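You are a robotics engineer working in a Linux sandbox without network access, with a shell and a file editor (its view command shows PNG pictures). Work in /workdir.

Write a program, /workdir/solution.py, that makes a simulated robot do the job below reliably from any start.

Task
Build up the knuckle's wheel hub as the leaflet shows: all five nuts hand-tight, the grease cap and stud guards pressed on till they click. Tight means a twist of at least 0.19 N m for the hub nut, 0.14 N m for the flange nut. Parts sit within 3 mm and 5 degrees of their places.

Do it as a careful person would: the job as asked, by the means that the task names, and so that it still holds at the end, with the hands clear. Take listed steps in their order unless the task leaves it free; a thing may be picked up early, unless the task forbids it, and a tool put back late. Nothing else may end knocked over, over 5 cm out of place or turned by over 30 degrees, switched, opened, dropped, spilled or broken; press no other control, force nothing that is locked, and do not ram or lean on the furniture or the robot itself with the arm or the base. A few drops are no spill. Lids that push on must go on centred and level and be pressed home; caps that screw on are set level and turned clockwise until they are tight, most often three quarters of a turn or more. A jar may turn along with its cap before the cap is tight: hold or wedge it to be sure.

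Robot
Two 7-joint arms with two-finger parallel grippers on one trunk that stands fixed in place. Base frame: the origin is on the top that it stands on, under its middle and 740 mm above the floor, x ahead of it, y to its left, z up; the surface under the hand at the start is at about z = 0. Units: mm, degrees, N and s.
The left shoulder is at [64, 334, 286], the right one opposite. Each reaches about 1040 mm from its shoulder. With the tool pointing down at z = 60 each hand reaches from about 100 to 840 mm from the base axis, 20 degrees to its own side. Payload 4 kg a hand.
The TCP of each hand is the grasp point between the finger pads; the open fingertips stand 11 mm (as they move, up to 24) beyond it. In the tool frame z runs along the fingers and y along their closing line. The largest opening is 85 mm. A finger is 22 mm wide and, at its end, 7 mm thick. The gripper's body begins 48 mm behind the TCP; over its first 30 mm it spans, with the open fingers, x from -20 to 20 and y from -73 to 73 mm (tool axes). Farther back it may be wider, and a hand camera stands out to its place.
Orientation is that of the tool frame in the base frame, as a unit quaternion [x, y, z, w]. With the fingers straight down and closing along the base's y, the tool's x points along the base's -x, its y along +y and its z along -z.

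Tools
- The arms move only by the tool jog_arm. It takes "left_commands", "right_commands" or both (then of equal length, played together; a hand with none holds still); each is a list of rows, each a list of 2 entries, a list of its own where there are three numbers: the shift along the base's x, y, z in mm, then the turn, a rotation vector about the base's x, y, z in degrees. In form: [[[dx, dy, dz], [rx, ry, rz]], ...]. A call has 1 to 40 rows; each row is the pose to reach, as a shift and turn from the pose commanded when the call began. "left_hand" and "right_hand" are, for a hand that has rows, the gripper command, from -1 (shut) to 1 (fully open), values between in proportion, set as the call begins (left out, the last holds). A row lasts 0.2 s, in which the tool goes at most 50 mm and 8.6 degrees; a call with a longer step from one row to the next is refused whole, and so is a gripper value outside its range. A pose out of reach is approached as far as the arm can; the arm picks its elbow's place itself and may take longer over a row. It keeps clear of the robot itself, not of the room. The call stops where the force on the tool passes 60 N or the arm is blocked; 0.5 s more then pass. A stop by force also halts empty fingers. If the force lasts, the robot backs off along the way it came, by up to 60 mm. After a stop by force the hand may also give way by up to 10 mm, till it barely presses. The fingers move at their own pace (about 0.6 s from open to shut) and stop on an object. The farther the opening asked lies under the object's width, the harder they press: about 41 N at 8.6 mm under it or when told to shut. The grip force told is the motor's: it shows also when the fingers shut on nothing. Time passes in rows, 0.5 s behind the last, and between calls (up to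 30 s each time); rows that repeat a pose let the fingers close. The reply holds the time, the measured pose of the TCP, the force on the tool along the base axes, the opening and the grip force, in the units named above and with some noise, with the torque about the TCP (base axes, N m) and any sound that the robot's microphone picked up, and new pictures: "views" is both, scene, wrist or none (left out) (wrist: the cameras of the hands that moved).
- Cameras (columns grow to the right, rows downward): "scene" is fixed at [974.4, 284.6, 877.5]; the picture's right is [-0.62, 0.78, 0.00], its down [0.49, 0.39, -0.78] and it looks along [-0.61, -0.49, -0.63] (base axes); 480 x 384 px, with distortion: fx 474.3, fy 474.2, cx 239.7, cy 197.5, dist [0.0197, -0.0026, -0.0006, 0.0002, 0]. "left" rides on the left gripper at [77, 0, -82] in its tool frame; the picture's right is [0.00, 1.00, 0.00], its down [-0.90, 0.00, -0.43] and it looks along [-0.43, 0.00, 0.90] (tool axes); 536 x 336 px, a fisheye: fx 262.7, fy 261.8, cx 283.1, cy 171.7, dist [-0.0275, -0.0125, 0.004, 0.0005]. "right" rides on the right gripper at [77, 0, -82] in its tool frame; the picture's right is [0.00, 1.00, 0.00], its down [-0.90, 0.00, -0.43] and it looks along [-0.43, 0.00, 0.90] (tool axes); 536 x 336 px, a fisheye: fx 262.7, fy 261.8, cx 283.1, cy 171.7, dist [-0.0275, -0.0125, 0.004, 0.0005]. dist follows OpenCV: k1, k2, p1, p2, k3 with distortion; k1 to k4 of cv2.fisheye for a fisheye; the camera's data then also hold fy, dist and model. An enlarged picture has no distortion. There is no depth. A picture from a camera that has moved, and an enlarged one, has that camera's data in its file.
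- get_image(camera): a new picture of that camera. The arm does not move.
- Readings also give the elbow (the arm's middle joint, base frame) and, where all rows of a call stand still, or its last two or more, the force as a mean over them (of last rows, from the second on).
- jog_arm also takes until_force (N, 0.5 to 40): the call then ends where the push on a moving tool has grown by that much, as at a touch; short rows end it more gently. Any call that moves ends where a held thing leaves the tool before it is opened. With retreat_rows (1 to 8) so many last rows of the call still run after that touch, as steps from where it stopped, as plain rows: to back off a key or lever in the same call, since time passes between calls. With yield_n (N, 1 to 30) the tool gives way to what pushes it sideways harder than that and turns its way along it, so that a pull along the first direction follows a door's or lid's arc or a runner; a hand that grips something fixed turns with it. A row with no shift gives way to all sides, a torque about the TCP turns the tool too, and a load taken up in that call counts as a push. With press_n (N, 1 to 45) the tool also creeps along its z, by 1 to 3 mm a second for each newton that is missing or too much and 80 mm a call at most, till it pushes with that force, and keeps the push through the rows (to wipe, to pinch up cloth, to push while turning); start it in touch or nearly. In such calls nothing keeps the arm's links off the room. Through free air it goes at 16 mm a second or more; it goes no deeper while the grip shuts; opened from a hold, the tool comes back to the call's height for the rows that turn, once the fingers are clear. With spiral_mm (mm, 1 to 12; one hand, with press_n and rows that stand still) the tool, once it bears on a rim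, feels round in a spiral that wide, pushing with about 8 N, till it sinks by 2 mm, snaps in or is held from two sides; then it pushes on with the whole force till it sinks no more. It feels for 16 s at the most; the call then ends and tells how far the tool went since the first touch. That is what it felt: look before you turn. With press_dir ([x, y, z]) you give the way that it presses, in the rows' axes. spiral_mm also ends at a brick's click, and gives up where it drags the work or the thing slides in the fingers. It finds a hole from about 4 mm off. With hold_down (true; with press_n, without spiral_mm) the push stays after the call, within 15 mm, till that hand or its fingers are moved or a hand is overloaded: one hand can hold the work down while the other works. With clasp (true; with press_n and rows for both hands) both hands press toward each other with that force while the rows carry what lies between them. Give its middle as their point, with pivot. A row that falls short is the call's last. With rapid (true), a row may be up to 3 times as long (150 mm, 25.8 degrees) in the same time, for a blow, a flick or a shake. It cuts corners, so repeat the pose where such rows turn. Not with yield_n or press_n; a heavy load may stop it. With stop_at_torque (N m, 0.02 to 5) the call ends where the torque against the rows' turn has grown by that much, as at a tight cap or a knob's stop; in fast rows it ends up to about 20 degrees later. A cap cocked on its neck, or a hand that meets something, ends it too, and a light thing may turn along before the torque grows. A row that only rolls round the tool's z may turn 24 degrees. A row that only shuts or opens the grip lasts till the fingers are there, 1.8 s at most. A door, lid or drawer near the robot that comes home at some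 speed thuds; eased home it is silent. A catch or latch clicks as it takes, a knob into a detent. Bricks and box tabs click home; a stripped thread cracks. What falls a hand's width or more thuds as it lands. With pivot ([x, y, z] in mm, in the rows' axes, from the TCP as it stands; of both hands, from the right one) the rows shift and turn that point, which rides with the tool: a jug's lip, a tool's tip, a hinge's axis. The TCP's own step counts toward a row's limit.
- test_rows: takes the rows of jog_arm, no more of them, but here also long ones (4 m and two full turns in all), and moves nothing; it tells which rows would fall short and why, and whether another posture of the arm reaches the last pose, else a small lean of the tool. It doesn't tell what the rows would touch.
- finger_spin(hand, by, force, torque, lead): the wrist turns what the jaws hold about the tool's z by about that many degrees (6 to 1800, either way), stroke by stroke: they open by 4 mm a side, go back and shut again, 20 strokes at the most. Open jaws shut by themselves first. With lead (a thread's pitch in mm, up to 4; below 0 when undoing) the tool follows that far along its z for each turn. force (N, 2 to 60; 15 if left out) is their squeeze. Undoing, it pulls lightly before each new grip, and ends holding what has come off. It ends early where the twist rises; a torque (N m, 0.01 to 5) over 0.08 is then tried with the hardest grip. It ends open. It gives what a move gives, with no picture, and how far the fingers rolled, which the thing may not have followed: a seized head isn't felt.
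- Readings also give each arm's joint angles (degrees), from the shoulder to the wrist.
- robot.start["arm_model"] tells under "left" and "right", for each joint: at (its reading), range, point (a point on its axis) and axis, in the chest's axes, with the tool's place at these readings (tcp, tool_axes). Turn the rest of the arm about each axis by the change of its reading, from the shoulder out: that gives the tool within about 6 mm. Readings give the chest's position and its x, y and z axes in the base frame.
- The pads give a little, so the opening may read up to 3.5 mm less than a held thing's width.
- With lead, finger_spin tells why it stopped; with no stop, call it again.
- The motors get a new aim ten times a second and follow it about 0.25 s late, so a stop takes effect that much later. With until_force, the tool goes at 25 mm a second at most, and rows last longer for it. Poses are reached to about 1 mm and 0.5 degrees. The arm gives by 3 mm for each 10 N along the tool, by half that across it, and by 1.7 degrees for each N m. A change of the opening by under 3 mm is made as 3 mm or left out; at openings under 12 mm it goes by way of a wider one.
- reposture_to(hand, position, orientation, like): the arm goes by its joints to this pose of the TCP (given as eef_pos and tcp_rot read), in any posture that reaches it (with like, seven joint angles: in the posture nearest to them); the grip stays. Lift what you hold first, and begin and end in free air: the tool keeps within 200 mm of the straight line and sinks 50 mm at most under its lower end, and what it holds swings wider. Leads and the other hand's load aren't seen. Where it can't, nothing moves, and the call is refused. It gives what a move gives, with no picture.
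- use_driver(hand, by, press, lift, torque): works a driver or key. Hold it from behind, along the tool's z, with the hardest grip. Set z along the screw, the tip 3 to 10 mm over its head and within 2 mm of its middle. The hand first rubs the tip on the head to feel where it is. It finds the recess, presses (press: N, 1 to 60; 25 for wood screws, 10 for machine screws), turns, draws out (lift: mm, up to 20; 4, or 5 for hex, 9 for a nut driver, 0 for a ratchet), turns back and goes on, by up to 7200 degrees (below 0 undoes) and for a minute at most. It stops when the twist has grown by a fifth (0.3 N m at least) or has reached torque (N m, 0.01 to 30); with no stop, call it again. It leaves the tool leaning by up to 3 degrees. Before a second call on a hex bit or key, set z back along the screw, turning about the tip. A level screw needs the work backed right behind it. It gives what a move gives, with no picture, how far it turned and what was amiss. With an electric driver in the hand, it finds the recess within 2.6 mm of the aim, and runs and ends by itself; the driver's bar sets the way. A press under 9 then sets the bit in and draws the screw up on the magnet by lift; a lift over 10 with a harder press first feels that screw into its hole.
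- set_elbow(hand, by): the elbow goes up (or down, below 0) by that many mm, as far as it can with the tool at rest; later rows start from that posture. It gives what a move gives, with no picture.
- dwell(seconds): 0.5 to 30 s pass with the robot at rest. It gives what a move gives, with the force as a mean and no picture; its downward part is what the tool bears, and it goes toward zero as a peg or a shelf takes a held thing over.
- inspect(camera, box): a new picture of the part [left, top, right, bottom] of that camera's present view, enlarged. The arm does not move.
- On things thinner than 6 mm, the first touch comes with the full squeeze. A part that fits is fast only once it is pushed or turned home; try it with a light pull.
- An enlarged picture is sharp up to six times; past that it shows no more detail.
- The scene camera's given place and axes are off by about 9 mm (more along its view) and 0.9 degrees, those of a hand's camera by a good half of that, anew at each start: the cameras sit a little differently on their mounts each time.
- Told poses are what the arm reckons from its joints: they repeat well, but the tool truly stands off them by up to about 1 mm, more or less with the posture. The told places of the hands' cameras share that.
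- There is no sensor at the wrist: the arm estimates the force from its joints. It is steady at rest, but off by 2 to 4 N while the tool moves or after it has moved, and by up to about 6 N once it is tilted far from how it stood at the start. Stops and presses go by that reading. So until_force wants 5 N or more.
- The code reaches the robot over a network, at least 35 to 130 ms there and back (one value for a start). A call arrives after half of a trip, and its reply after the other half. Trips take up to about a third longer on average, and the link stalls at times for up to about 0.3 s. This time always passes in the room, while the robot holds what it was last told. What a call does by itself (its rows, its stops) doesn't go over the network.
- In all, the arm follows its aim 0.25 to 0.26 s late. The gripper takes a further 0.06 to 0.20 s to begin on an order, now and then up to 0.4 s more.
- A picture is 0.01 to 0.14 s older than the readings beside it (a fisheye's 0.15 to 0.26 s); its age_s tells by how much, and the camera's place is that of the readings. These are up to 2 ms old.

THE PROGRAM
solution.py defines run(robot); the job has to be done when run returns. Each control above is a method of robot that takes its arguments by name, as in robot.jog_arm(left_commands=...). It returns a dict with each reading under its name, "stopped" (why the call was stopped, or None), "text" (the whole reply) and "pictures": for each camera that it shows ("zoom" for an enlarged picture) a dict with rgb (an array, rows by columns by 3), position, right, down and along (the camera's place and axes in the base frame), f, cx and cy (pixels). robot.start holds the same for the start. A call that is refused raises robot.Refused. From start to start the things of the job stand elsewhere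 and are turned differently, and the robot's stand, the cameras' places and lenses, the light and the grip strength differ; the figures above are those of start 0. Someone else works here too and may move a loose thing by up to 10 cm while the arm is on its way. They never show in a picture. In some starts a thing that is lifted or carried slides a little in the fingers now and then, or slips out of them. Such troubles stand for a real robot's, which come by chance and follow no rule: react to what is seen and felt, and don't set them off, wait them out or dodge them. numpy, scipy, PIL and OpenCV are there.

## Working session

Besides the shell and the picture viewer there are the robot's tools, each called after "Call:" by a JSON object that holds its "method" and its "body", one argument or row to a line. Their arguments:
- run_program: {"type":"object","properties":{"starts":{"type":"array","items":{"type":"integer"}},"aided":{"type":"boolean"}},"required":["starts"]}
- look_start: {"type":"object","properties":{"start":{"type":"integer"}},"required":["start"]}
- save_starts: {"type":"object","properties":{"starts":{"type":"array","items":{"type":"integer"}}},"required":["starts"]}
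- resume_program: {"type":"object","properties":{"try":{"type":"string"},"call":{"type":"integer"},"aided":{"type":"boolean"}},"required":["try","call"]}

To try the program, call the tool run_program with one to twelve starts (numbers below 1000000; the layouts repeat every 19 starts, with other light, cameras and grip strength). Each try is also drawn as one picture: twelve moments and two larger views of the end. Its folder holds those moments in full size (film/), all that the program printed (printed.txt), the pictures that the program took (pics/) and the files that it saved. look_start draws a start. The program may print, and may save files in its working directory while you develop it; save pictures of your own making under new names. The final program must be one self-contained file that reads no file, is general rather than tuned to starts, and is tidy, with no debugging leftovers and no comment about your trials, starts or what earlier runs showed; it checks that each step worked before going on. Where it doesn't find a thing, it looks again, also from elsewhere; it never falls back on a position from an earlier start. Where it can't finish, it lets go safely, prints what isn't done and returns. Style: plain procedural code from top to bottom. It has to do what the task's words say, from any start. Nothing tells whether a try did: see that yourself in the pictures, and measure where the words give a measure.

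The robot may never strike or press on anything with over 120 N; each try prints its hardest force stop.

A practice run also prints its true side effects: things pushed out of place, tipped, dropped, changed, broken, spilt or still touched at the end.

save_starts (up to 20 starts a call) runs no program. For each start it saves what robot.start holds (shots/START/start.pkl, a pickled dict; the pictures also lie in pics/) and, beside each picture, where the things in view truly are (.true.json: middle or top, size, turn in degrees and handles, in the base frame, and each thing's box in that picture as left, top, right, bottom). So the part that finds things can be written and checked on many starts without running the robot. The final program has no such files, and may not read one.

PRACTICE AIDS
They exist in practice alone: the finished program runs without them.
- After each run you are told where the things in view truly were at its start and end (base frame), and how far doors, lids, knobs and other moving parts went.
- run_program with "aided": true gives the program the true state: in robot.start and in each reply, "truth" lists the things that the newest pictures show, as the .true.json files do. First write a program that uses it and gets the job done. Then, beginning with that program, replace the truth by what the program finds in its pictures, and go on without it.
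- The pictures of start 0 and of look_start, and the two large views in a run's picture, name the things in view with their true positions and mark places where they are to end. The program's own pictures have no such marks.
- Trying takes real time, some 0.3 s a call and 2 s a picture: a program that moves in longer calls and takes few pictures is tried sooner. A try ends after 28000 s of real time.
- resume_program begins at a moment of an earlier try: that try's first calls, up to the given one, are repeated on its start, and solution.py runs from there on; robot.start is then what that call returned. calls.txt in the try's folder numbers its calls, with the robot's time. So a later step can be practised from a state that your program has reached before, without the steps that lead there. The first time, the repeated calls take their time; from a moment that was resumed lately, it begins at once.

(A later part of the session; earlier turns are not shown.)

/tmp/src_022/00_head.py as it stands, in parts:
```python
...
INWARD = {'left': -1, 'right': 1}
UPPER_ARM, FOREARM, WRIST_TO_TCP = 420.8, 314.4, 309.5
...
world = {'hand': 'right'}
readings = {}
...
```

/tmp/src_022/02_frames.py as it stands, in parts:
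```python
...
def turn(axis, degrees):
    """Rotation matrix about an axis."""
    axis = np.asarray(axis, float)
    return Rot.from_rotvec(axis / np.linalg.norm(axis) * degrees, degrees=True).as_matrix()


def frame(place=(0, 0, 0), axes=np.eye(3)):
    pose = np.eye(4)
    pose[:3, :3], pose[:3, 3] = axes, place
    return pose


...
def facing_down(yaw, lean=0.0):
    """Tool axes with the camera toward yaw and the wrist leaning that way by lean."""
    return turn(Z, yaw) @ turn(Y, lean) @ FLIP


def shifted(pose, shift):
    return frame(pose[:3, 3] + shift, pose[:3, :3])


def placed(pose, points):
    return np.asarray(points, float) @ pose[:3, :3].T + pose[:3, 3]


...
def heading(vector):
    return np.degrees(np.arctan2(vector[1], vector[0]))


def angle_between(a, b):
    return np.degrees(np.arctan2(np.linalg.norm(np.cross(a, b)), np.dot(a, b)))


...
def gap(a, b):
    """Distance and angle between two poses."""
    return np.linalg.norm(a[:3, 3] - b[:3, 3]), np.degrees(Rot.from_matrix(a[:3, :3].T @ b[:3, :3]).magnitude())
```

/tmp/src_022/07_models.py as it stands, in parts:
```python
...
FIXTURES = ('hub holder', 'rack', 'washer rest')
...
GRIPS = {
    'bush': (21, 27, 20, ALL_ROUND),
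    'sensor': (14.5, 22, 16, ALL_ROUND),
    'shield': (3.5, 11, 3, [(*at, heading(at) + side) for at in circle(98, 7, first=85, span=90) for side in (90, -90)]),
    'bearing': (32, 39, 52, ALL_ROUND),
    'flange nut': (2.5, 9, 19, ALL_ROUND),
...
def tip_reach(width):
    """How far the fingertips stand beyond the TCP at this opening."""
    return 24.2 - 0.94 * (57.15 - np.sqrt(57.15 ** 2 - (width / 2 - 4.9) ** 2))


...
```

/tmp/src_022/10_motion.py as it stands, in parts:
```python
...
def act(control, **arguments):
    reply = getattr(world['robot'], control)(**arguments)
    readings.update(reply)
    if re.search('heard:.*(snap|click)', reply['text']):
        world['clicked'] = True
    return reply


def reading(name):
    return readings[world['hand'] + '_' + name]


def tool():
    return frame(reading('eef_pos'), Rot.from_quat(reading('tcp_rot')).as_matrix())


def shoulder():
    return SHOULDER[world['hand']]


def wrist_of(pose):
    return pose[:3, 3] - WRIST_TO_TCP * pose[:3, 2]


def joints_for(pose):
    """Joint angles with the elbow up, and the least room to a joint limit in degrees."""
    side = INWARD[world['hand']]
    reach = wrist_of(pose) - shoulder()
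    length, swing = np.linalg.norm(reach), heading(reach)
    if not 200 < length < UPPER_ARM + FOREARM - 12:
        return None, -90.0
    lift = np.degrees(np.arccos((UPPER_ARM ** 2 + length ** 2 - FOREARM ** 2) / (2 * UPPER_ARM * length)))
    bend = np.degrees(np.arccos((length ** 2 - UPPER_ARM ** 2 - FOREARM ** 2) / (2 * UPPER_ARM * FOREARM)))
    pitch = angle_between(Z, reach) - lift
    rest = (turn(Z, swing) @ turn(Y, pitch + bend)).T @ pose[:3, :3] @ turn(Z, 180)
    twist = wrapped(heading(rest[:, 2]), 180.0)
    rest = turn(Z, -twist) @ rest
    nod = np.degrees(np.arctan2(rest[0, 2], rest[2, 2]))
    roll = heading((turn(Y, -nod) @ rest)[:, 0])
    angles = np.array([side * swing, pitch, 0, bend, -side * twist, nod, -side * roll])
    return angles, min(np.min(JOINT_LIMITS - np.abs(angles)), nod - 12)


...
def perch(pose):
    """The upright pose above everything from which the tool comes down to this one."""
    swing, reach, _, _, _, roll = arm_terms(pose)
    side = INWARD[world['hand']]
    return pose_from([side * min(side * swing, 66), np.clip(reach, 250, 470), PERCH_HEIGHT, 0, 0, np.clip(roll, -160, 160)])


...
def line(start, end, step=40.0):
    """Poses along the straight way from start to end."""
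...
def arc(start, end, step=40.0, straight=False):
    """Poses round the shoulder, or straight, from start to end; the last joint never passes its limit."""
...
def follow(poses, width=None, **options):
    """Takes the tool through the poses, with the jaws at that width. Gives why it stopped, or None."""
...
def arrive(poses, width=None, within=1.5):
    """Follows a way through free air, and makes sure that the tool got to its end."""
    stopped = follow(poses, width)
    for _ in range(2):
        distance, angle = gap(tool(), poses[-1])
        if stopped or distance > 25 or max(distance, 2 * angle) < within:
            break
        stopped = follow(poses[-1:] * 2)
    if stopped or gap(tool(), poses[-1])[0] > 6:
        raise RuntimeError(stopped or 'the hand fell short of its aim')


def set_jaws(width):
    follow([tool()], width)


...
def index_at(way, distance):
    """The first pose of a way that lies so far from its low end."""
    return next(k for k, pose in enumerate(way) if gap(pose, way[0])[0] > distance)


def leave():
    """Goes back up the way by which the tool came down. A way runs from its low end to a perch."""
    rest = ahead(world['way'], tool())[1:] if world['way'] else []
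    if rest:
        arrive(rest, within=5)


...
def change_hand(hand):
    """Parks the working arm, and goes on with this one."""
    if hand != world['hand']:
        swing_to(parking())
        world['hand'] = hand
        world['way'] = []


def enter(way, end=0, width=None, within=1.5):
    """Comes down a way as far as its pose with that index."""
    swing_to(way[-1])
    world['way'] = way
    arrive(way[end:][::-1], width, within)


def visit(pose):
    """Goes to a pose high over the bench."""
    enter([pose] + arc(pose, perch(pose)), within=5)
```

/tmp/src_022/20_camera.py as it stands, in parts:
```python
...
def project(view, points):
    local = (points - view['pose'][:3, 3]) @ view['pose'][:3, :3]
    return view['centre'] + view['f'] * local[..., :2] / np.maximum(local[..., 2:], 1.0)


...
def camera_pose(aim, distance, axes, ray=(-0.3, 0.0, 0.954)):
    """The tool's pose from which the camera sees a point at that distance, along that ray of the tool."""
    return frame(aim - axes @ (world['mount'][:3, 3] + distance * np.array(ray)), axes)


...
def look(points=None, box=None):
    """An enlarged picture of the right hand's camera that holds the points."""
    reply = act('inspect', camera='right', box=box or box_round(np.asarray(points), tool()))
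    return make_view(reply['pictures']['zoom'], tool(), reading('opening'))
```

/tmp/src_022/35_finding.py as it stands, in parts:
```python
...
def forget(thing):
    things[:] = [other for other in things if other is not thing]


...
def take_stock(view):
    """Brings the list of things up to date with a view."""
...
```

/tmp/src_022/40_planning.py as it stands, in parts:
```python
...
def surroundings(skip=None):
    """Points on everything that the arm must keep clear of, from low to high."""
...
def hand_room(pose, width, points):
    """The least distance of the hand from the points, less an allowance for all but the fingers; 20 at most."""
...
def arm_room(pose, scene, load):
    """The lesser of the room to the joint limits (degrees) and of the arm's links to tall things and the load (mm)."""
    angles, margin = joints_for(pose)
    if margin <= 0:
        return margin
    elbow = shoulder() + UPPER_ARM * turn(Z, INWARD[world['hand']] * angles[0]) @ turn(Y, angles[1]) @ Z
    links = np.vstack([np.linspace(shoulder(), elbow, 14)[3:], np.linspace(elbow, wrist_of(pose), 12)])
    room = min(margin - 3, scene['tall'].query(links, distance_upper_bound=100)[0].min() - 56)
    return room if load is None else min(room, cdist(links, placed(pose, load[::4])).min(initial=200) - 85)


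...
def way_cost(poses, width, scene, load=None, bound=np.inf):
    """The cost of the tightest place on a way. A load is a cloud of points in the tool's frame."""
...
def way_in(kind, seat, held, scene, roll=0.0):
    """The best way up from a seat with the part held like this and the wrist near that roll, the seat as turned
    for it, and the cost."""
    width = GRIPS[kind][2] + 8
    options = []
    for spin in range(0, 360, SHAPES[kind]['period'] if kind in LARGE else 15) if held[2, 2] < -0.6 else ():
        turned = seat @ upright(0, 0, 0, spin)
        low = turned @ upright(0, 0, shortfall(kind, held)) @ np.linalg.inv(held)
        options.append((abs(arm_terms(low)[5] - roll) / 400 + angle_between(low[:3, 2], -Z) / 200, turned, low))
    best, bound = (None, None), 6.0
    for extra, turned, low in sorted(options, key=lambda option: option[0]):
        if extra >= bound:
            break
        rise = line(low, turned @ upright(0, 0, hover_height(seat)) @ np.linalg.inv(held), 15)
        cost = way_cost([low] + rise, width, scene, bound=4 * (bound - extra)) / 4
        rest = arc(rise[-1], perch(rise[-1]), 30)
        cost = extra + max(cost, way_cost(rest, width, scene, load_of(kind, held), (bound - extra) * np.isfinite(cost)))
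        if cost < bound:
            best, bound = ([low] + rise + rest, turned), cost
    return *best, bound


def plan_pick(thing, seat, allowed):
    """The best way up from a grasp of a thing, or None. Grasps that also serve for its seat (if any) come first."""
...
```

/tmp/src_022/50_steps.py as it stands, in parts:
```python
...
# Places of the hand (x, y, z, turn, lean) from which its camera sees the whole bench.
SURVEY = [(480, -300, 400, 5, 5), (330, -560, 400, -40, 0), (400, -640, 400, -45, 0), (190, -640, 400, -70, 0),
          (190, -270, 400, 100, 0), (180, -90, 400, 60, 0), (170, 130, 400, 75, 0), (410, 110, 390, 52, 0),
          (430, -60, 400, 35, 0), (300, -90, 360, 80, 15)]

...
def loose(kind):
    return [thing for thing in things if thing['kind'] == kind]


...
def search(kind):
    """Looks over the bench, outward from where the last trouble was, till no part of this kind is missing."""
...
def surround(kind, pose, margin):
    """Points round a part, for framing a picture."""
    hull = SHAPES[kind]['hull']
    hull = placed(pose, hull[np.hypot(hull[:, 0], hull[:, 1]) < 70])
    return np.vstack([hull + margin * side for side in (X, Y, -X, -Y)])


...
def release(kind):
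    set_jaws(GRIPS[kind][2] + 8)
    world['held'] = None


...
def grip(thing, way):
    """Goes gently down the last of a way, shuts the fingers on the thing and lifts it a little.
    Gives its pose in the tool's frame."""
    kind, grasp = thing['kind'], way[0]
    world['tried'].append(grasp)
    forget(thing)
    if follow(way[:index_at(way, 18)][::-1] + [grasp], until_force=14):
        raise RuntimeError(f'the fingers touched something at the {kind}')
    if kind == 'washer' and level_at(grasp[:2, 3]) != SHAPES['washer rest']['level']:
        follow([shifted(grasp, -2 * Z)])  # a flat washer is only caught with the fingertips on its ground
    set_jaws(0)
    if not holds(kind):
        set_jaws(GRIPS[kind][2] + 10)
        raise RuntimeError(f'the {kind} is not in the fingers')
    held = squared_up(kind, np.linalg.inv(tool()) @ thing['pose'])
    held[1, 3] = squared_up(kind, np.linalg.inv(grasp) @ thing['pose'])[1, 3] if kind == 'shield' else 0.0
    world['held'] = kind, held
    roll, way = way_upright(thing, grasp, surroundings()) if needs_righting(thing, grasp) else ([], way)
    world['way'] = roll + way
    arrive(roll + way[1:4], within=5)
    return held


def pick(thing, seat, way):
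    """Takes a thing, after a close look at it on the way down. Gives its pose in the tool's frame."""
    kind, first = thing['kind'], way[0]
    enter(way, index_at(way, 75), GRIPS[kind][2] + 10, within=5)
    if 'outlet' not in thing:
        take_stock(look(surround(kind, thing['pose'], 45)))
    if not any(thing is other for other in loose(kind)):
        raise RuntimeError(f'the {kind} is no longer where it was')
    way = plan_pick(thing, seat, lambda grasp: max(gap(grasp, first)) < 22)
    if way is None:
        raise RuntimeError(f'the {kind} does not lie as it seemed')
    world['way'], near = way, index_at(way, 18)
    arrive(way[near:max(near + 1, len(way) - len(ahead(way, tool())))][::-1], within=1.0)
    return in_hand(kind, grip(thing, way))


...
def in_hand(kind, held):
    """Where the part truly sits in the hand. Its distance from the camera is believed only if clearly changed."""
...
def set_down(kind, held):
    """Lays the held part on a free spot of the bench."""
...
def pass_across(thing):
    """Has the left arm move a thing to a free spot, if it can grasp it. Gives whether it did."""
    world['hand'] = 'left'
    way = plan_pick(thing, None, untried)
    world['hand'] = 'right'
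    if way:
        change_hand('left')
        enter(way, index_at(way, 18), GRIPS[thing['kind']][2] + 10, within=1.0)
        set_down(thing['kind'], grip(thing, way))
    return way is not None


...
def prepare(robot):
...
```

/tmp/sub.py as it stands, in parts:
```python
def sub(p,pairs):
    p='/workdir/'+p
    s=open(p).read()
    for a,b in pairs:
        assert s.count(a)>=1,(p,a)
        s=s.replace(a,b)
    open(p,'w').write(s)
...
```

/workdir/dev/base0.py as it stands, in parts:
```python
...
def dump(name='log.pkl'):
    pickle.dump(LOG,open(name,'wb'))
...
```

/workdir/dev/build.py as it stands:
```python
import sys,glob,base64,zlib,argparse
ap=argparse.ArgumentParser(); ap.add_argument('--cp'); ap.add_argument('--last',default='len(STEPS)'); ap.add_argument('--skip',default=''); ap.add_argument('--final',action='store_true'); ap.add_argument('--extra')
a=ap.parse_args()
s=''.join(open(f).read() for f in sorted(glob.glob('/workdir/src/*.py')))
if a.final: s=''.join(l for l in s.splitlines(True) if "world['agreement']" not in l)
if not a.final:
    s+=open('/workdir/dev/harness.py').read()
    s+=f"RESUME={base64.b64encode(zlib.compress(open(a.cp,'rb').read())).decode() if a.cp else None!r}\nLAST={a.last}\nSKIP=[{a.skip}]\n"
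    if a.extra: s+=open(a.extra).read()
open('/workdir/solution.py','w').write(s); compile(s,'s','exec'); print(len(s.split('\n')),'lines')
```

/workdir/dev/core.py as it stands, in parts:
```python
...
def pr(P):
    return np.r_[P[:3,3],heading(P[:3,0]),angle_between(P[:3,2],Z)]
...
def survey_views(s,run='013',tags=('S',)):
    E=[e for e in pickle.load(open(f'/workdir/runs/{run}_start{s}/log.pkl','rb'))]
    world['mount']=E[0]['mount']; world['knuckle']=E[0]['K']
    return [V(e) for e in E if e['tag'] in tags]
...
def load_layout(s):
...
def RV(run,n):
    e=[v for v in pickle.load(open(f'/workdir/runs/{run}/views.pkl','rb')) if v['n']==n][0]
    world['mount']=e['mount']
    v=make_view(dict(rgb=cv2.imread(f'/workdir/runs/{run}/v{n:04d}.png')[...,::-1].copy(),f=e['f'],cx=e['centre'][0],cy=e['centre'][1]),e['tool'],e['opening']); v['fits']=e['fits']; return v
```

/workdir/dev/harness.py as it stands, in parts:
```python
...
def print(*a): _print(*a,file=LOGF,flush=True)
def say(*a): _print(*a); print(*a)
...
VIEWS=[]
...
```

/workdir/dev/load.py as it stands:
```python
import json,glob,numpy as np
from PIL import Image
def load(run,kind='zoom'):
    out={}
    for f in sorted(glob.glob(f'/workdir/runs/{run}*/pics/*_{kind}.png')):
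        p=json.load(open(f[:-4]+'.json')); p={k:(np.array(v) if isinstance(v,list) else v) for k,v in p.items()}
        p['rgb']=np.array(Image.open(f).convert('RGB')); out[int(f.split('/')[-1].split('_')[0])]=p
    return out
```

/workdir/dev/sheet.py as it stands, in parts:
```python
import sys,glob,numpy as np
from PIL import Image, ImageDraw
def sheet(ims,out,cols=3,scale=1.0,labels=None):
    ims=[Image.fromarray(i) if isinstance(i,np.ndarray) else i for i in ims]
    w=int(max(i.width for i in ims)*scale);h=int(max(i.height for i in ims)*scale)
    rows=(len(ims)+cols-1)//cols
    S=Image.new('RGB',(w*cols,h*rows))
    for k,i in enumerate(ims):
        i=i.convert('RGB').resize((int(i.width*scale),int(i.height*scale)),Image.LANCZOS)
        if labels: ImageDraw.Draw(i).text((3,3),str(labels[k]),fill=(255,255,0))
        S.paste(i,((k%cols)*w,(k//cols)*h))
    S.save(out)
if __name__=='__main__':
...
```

View /tmp/s.png

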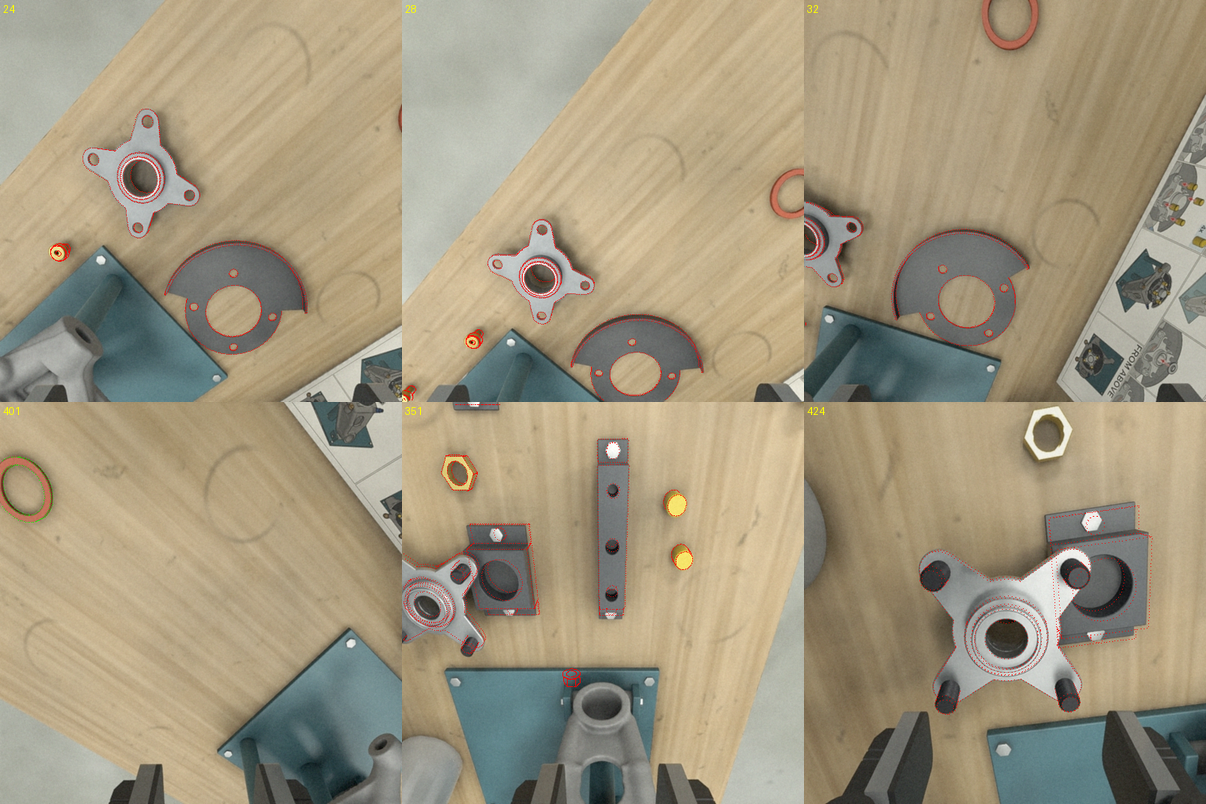

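```bash
cd /workdir; ls -d runs/*start0 runs/*start19 runs/*start38 2>/dev/null; export OMP_NUM_THREADS=1; python3 - <<'E'
exec(open('/workdir/dev/core.py').read())
for t in json.load(open('/workdir/shots/0/pics/000_scene.true.json'))['things']: print(t['name'],t['centre'],t['yaw'],t['tilt'],t.get('size'))
load_layout(0)
for t in things:
    if t['kind'] in FIXTURES+('bush','sensor'): print(t['kind'],pr(t['pose']),t['pose'][:3,2],t['score'])
v=RV('022_start42',424); print(v['rgb'][20:70:6,300:360:6].reshape(-1,3)[::4].tolist())
E
ls shots
```

```text
runs/013_start0
splash shield [198.0, -703.0, 8.0] -178.0 0 [168.0, 168.0, 16.0]
bearing unit [407.0, -584.0, 24.0] 10.0 0 [110.0, 96.0, 48.0]
grease seal [415.0, -385.0, 4.0] -122.0 0 [57.0, 57.0, 8.0]
wheel hub [144.0, -14.0, 38.0] 0.0 0 [91.0, 91.0, 76.0]
hub washer [215.0, 85.0, 14.0] 90.0 0 [32.0, 32.0, 3.0]
guide bush [215.0, -68.0, 13.0] 42.0 79 [20.0, 20.0, 30.0]
guide bush [430.0, -90.0, 15.0] 27.0 0 [20.0, 20.0, 30.0]
speed sensor [233.0, -256.0, 29.0] 48.0 0 [16.0, 16.0, 38.0]
flange nut [410.0, 57.0, 7.0] -166.0 0 [21.0, 21.0, 13.0]
flange nut [65.0, 47.0, 7.0] -114.0 0 [21.0, 21.0, 13.0]
flange nut [283.0, 83.0, 7.0] 135.0 0 [21.0, 21.0, 13.0]
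flange nut [229.0, 162.0, 7.0] -125.0 0 [21.0, 21.0, 13.0]
hub nut [91.0, -177.0, 7.0] 164.0 0 [24.0, 28.0, 13.0]
grease cap [166.0, 154.0, 12.0] 96.0 0 [43.0, 43.0, 24.0]
stud guard [406.0, -228.0, 13.0] 37.0 0 [17.0, 17.0, 26.0]
stud guard [384.0, -97.0, 13.0] -113.0 0 [17.0, 17.0, 26.0]
rack [324.54 -35.82   0.28   0.07   0.02] [-0.  0.  1.] 1.6174245495475241
hub holder [214.56 -64.42  -0.21   0.07   0.07] [0. 0. 1.] 1.8264707871397166
sensor [ 231.41 -255.16    9.94    0.      0.01] [0. 0. 1.] 1.8571732428931442
bush [214.59 -82.41   9.   101.55  80.52] [0.01 0.99 0.16] 1.5315994347718607
washer rest [214.56  84.44   0.51  -0.65   0.02] [0. 0. 1.] 1.6135590962319846
bush [429.68 -89.4    0.25  -0.01   0.02] [ 0. -0.  1.] 1.7914423211673478
[[132, 115, 82], [92, 74, 34], [191, 179, 138], [103, 85, 41], [83, 66, 28], [236, 228, 208], [85, 78, 60], [236, 233, 220], [93, 82, 63], [75, 69, 51], [238, 237, 224], [96, 88, 70], [238, 235, 218], [92, 81, 58], [87, 77, 59], [223, 215, 191], [100, 89, 68], [239, 232, 213], [202, 195, 165], [214, 206, 184], [71, 60, 37], [239, 238, 214], [142, 124, 92]]
0
1
10
11
12
13
14
15
16
17
18
2
3
4
5
6
7
8
9
```

```bash
cd /workdir; export OMP_NUM_THREADS=1; python3 - <<'E'
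exec(open('/workdir/dev/core.py').read())
load_layout(0)
vs=survey_views(0)
b=[t for t in things if t['kind']=='bush' and t['pose'][2,2]<.5][0]
h=[t for t in things if t['kind']=='hub holder'][0]
ims=[]
for v in vs:
    u=project(v,b['pose'][:3,3])
    if 60<u[0]<476 and 60<u[1]<450:
        c=project(v,placed(h['pose'],[0,0,15.]))
        ims.append(cv2.resize(cv2.getRectSubPix((255*(v['rgb']/255.)**.7).astype(np.uint8),(130,130),(float(c[0]),float(c[1]))),(400,400),interpolation=cv2.INTER_CUBIC))
sheet(ims[:3],'/tmp/s.png',3,1,list(range(3)))
E
```

```text
(no output)
```

View /tmp/s.png

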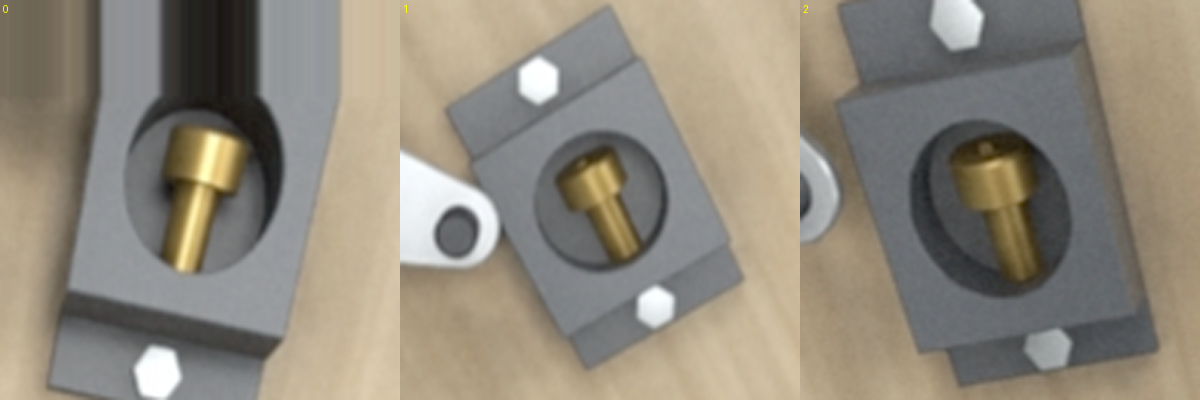

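```bash
cd /workdir; cat > /tmp/e1.py <<'E'
exec(open('/tmp/sub.py').read())
sub('src/10_motion.py',[
("""    if re.search('heard:.*(snap|click)', reply['text']):
        world['clicked'] = True
""","""    for sound in re.findall('snap|click|pop', ' '.join(re.findall('heard:.*', reply['text']))):
        world['clicked'] = sound != 'pop'
"""),
('''def joints_for(pose):
    """Joint angles with the elbow up, and the least room to a joint limit in degrees."""
    side = INWARD[world['hand']]
    reach = wrist_of(pose) - shoulder()
    length, swing = np.linalg.norm(reach), heading(reach)
    if not 200 < length < UPPER_ARM + FOREARM - 12:
        return None, -90.0
    lift = np.degrees(np.arccos((UPPER_ARM ** 2 + length ** 2 - FOREARM ** 2) / (2 * UPPER_ARM * length)))
    bend = np.degrees(np.arccos((length ** 2 - UPPER_ARM ** 2 - FOREARM ** 2) / (2 * UPPER_ARM * FOREARM)))
    pitch = angle_between(Z, reach) - lift
''','''def elbow_of(pose):
    """Where the elbow is when it is up."""
    reach = wrist_of(pose) - shoulder()
    length = min(np.linalg.norm(reach), UPPER_ARM + FOREARM - 1)
    lift = np.degrees(np.arccos((UPPER_ARM ** 2 + length ** 2 - FOREARM ** 2) / (2 * UPPER_ARM * length)))
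    return shoulder() + UPPER_ARM * turn(np.cross(reach, Z), lift) @ reach / np.linalg.norm(reach)


def joints_for(pose):
    """Joint angles with the elbow up, and the least room to a joint limit in degrees."""
    side = INWARD[world['hand']]
    reach = wrist_of(pose) - shoulder()
    if not 200 < np.linalg.norm(reach) < UPPER_ARM + FOREARM - 12:
        return None, -90.0
    upper = elbow_of(pose) - shoulder()
    swing, bend = heading(reach), angle_between(upper, reach - upper)
    pitch = angle_between(Z, reach) - angle_between(upper, reach)
'''),
('''    """Follows a way through free air, and makes sure that the tool got to its end."""
    stopped = follow(poses, width)
''','''    """Follows a way through free air, and makes sure that the tool got to its end. Turning the tool makes
    the elbow sag, so the way is taken in legs, with the elbow raised again before each."""
    turned = np.cumsum([gap(a, b)[1] for a, b in zip([tool()] + poses, poses)])
    legs = (turned / (turned[-1] + 1) * np.ceil((turned[-1] + 1) / 50)).astype(int)
    for leg in np.unique(legs):
        if np.linalg.norm(reading('elbow') - elbow_of(tool())) > 70:
            act('set_elbow', hand=world['hand'], by=200)
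        stopped = follow([pose for pose, number in zip(poses, legs) if number == leg], width)
        if stopped:
            break
'''),
])
sub('src/40_planning.py',[
("""    angles, margin = joints_for(pose)
    if margin <= 0:
        return margin
    elbow = shoulder() + UPPER_ARM * turn(Z, INWARD[world['hand']] * angles[0]) @ turn(Y, angles[1]) @ Z
""","""    margin = joints_for(pose)[1]
    if margin <= 0:
        return margin
    elbow = elbow_of(pose)
"""),
])
sub('src/50_steps.py',[
("(400, -640, 400, -45, 0), (190, -640, 400, -70, 0),\n          (190, -270, 400, 100, 0), (180, -90, 400, 60, 0), (170, 130, 400, 75, 0), (410, 110, 390, 52, 0),\n          (430, -60, 400, 35, 0), (300, -90, 360, 80, 15)]",
 "(400, -640, 400, -45, 0), (260, -770, 400, -65, 0),\n          (190, -640, 400, -70, 0), (190, -270, 400, 100, 0), (180, -90, 400, 60, 0), (170, 130, 400, 75, 0),\n          (410, 110, 390, 52, 0), (430, -60, 400, 35, 0), (300, -90, 360, 80, 15)]"),
("""    width = GRIPS[kind][2]
    return reading('gripper_force') > 3""","""    if reading('gripper_force') <= 3:
        act('dwell', seconds=1)
    width = GRIPS[kind][2]
    return reading('gripper_force') > 3"""),
("""    world['tried'].append(grasp)
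    forget(thing)
""","""    forget(thing)
"""),
("""    kind, first = thing['kind'], way[0]
    enter(way""","""    kind, first = thing['kind'], way[0]
    world['tried'].append(first)
    enter(way"""),
("""    if 'outlet' not in thing:
        take_stock""","""    if 'outlet' not in thing:
        thing['sharpness'] = 0.0
        take_stock"""),
("""    if way:
        change_hand('left')
""","""    if way:
        world['tried'].append(way[0])
        change_hand('left')
"""),
])
E
python3 /tmp/e1.py; export OMP_NUM_THREADS=1; python3 - <<'E'
exec(open('/workdir/dev/core.py').read())
import time
P=frame([256.2,-381.9,494.1],facing_down(0)); print(joints_for(P),elbow_of(P))
P=frame([260,-770,400],facing_down(-65)); print(joints_for(P))
t=time.time()
for i in range(1000): joints_for(P)
print(time.time()-t)
load_layout(0)
b=[t for t in things if t['kind']=='bush' and t['pose'][2,2]<.5][0]
scene=surroundings(b)
P=b['pose']; a=P[:3,2]; u=Z-a[2]*a; u/=np.linalg.norm(u)
for lam in (-45,-30,-15,0,15,30,45):
  for sg in (1,-1):
    z=turn(a,lam)@-u; y=sg*a; R=np.c_[np.cross(y,z),y,z]
    T=frame(placed(P,25*Z)+6.2*u-z*tip_reach(13)+11*R[:,0]*np.sign(R[2,0])*(lam!=0),R)
    up=shifted(T,15*u)
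    way=[up]+arc(shifted(up,30*u),perch(up),22)
    print(lam,sg,z,joints_for(T),hand_room(up,13,scene['points']),way_cost(way,13,scene))
E
```

```text
(array([-14.82, -12.7 ,   0.  ,  82.73,  -0.  , 109.97,  14.82]), np.float64(7.0252077390949665)) [ -29.46 -306.34  696.2 ]
(array([-65.56,  24.04,   0.  ,  58.75,  -0.  ,  97.22,   0.56]), np.float64(19.7834506749943))
0.17046642303466797
-45 1 [ 0.71  0.11 -0.7 ] (array([107.49,  48.11,   0.  , 144.33, -86.61, -45.17, 149.25]), np.float64(-57.17125182127784)) -4.0 inf
-45 -1 [ 0.71  0.11 -0.7 ] (array([107.49,  48.11,   0.  , 144.33, -86.61, -45.17, -30.75]), np.float64(-57.17125182127784)) -4.0 inf
-30 1 [ 0.5   0.14 -0.85] (array([ 90.77,  36.73,   0.  , 148.15, -68.21, -32.85, 152.79]), np.float64(-44.847417816380435)) -1.8744147790682213 inf
-30 -1 [ 0.5   0.14 -0.85] (array([ 90.77,  36.73,   0.  , 148.15, -68.21, -32.85, -27.21]), np.float64(-44.847417816380435)) -1.8744147790682213 inf
-15 1 [ 0.26  0.16 -0.95] (array([ 70.27,  29.16,   0.  , 145.85, -52.01, -14.18, 160.22]), np.float64(-26.181794292313526)) 7.828824867044165 inf
-15 -1 [ 0.26  0.16 -0.95] (array([ 70.27,  29.16,   0.  , 145.85, -52.01, -14.18, -19.78]), np.float64(-26.181794292313526)) 7.828824867044165 inf
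0 1 [ 0.    0.16 -0.99] (array([ 54.52,  28.4 ,   0.  , 139.58, -52.05,   6.83, 176.19]), np.float64(-5.172549059743145)) 5.982145707717129 inf
0 -1 [ 0.    0.16 -0.99] (array([ 54.52,  28.4 ,   0.  , 139.58, -52.05,   6.83,  -3.81]), np.float64(-5.172549059743145)) 5.982145707717129 inf
15 1 [-0.26  0.16 -0.95] (array([ 43.3 ,  32.39,   0.  , 130.88, -40.34,  27.04, 174.96]), np.float64(0.03698201840825277)) 7.417649603996597 inf
15 -1 [-0.26  0.16 -0.95] (array([ 43.3 ,  32.39,   0.  , 130.88, -40.34,  27.04,  -5.04]), np.float64(14.123740186258743)) 7.417649603996597 0.3088815622629608
30 1 [-0.5   0.15 -0.85] (array([ 35.31,  40.63,   0.  , 119.33, -34.61,  46.15, 176.47]), np.float64(-1.4696244844112414)) 8.231034769965627 inf
30 -1 [-0.5   0.15 -0.85] (array([ 35.31,  40.63,   0.  , 119.33, -34.61,  46.15,  -3.53]), np.float64(25.673790921182288)) 8.231034769965627 0.22894844544862203
45 1 [-0.71  0.13 -0.7 ] (array([ 30.8 ,  50.95,   0.  , 106.9 , -31.55,  63.78, 177.3 ]), np.float64(-2.299053713441083)) 7.3257028250172755 inf
45 -1 [-0.71  0.13 -0.7 ] (array([ 30.8 ,  50.95,   0.  , 106.9 , -31.55,  63.78,  -2.7 ]), np.float64(38.100141232415424)) 7.3257028250172755 0.3190340426463929
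```

```bash
cd /workdir; cat > /tmp/x1.py <<'E'

def truth_of(name):
    return [(t['centre'],t['yaw'],t['tilt']) for t in readings.get('truth',[]) if t['name'].endswith(name)]
def bush_tests(rng):
    variants=[(45,0,13,0),(30,0,13,0),(45,12,13,0),(30,12,13,0),(15,10,13,0),(45,6,16,-1.5),(30,6,16,-1.5),(20,20,16,-1.5)]
    for n in range(7):
        lam,kap,w,dy=variants[rng.integers(len(variants))]
        h=loose('hub holder')[0]
        eye=camera_pose(placed(h['pose'],15*Z),170,facing_down(0,22)); visit(eye)
        for t in things:
            if gap(t['pose'],h['pose'])[0]<30: t['sharpness']=0.0
        take_stock(look(surround('hub holder',h['pose'],15)))
        bs=[t for t in loose('bush') if np.linalg.norm(t['pose'][:2,3]-h['pose'][:2,3])<25]
        print('TRUE',truth_of('bush'))
        if not bs: say('no bush in holder'); return
        b=bs[0]; P=b['pose']; print('BUSH',P[:3,3]-h['pose'][:3,3],P[:3,2].round(2).tolist(),b['score'])
        if abs(P[2,2])>.5: say('bush stands'); return
        scene=surroundings(b); a0=P[:3,2]; u0=Z-a0[2]*a0; u0/=np.linalg.norm(u0)
        R0=turn(np.cross(a0,u0),kap); a=R0@a0; u=R0@u0
        best=None
        for l in (lam,-lam):
            for sg in (1,-1):
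                z=turn(a,l)@-u; y=sg*a; R=np.c_[np.cross(y,z),y,z]
                T=frame(placed(P,(25+dy)*Z)+6.2*u0-z*tip_reach(w)+11*R[:,0]*np.sign(R[2,0])*(lam/45)**.5,R)
                up=shifted(T,16*u); way=[T,up,shifted(up,30*Z)]+arc(shifted(up,30*Z),perch(up),22)
                c=way_cost(way[1:],w,scene)
                if c<3 and (best is None or c<best[0]): best=c,way
        if best is None: say('no way',lam,kap); continue
        way=best[1]; T=way[0]
        enter(way,1,w,within=0.8); look(surround('bush',P,15))
        follow(line(tool(),shifted(T,-2*u),2),until_force=6)
        r=lambda: (np.array([a,np.cross(a,u),u])@(tool()[:3,3]-T[:3,3])).round(1).tolist()
        r1=r(); r2=None
        if r1[2]>1.5:
            follow([tool()]*2,press_n=8,spiral_mm=2.5,press_dir=(-u).tolist()); r2=r()
        look(surround('bush',P,15))
        set_jaws(0); op=reading('opening'); r3=r()
        follow(line(tool(),shifted(tool(),35*Z),5),until_force=15); look(surround('bush',shifted(P,35*Z),15))
        ok=reading('opening')>5
        say('BT',(lam,kap,w,dy),r1,r2,r3,op,'->',reading('opening'),'OK' if ok else 'no'); print('TRUE',truth_of('bush'))
        if ok:
            follow(line(tool(),shifted(tool(),-34*Z),3),until_force=6); set_jaws(14); follow(line(tool(),shifted(tool(),30*Z),5))
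def washer_tests(rng):
    t=loose('washer')[0]; held=pick(t,None,plan_pick(t,None,untried)); set_down('washer',held)
    for n in range(8):
        world['tried']=[]; leave(); search('washer'); t=loose('washer')[0]
        slant=[0,0,10,20][n%4]; mode=rng.integers(3)
        ok=lambda g: abs(angle_between(g[:3,2],-Z)-slant)<2
        way=plan_pick(t,None,ok); first=way[0]
        enter(way,index_at(way,75),42,within=5); t['sharpness']=0.0; take_stock(look(surround('washer',t['pose'],45)))
        t=loose('washer')[0]
        way=plan_pick(t,None,lambda g: ok(g) and max(gap(g,first))<22); world['way']=way
        G=way[0]; sh=0
        if slant and mode!=1: sh=6; way=[shifted(p,sh*np.sign(G[2,0])*G[:3,0]*[1,1,0]) for p in way]
        arrive(way[index_at(way,18):index_at(way,75)][::-1],within=1.0)
        follow(way[:index_at(way,18)][::-1]+[way[0]],until_force=14); z0=tool()[2,3]
        follow([tool()]*4,press_n=8,press_dir=[0,0,-1]); z1=tool()[2,3]; f1=reading('force')[2]
        if mode==2: set_jaws(0)
        else: follow([tool()]*5,0,press_n=8,press_dir=[0,0,-1])
        z2=tool()[2,3]; f2=reading('force')[2]; op=reading('opening')
        follow(line(tool(),shifted(way[0],30*Z),10)); good=reading('opening')>25
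        res=''
        if good:
            held=np.linalg.inv(way[0])@t['pose']; world['held']='washer',held
            try: held=in_hand('washer',held); res=(held[:3,3].round(1).tolist(),round(angle_between((tool()@held)[:3,2],Z)))
            except RuntimeError as e: res=e
            follow(line(tool(),shifted(way[0],-1*Z),5),until_force=8); release('washer')
        else: set_jaws(42)
        say('WT slant',slant,'mode',mode,'z %.1f %.1f (%.0f) %.1f (%.0f)'%(z0,z1,f1,z2,f2),op,'OK' if good else 'no',res)
def elbow_test():
    leave(); visit(frame([416,200,170],facing_down(-90)))
    for yaw in (170,-30):
        arrive(arc(tool(),frame([416,200,170],facing_down(yaw))))
        say('ET',reading('joint angles')[2],(reading('elbow')-elbow_of(tool())).round())
def run(robot):
    world.update(robot=robot,held=None,way=[],tried=[]); readings.update(robot.start)
    rng=np.random.default_rng(int(robot.start['pictures']['right']['f']*1000))
    try:
        prepare(robot); h=loose('hub holder')[0]
        if any(np.linalg.norm(t['pose'][:2,3]-h['pose'][:2,3])<25 for t in loose('bush')): bush_tests(rng)
        else: washer_tests(rng); elbow_test()
    except Exception:
        print(traceback.format_exc()); say(traceback.format_exc()[-250:])
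    pickle.dump(VIEWS,open('views.pkl','wb'))
E
python3 dev/build.py --extra /tmp/x1.py
```

```text
1805 lines
```

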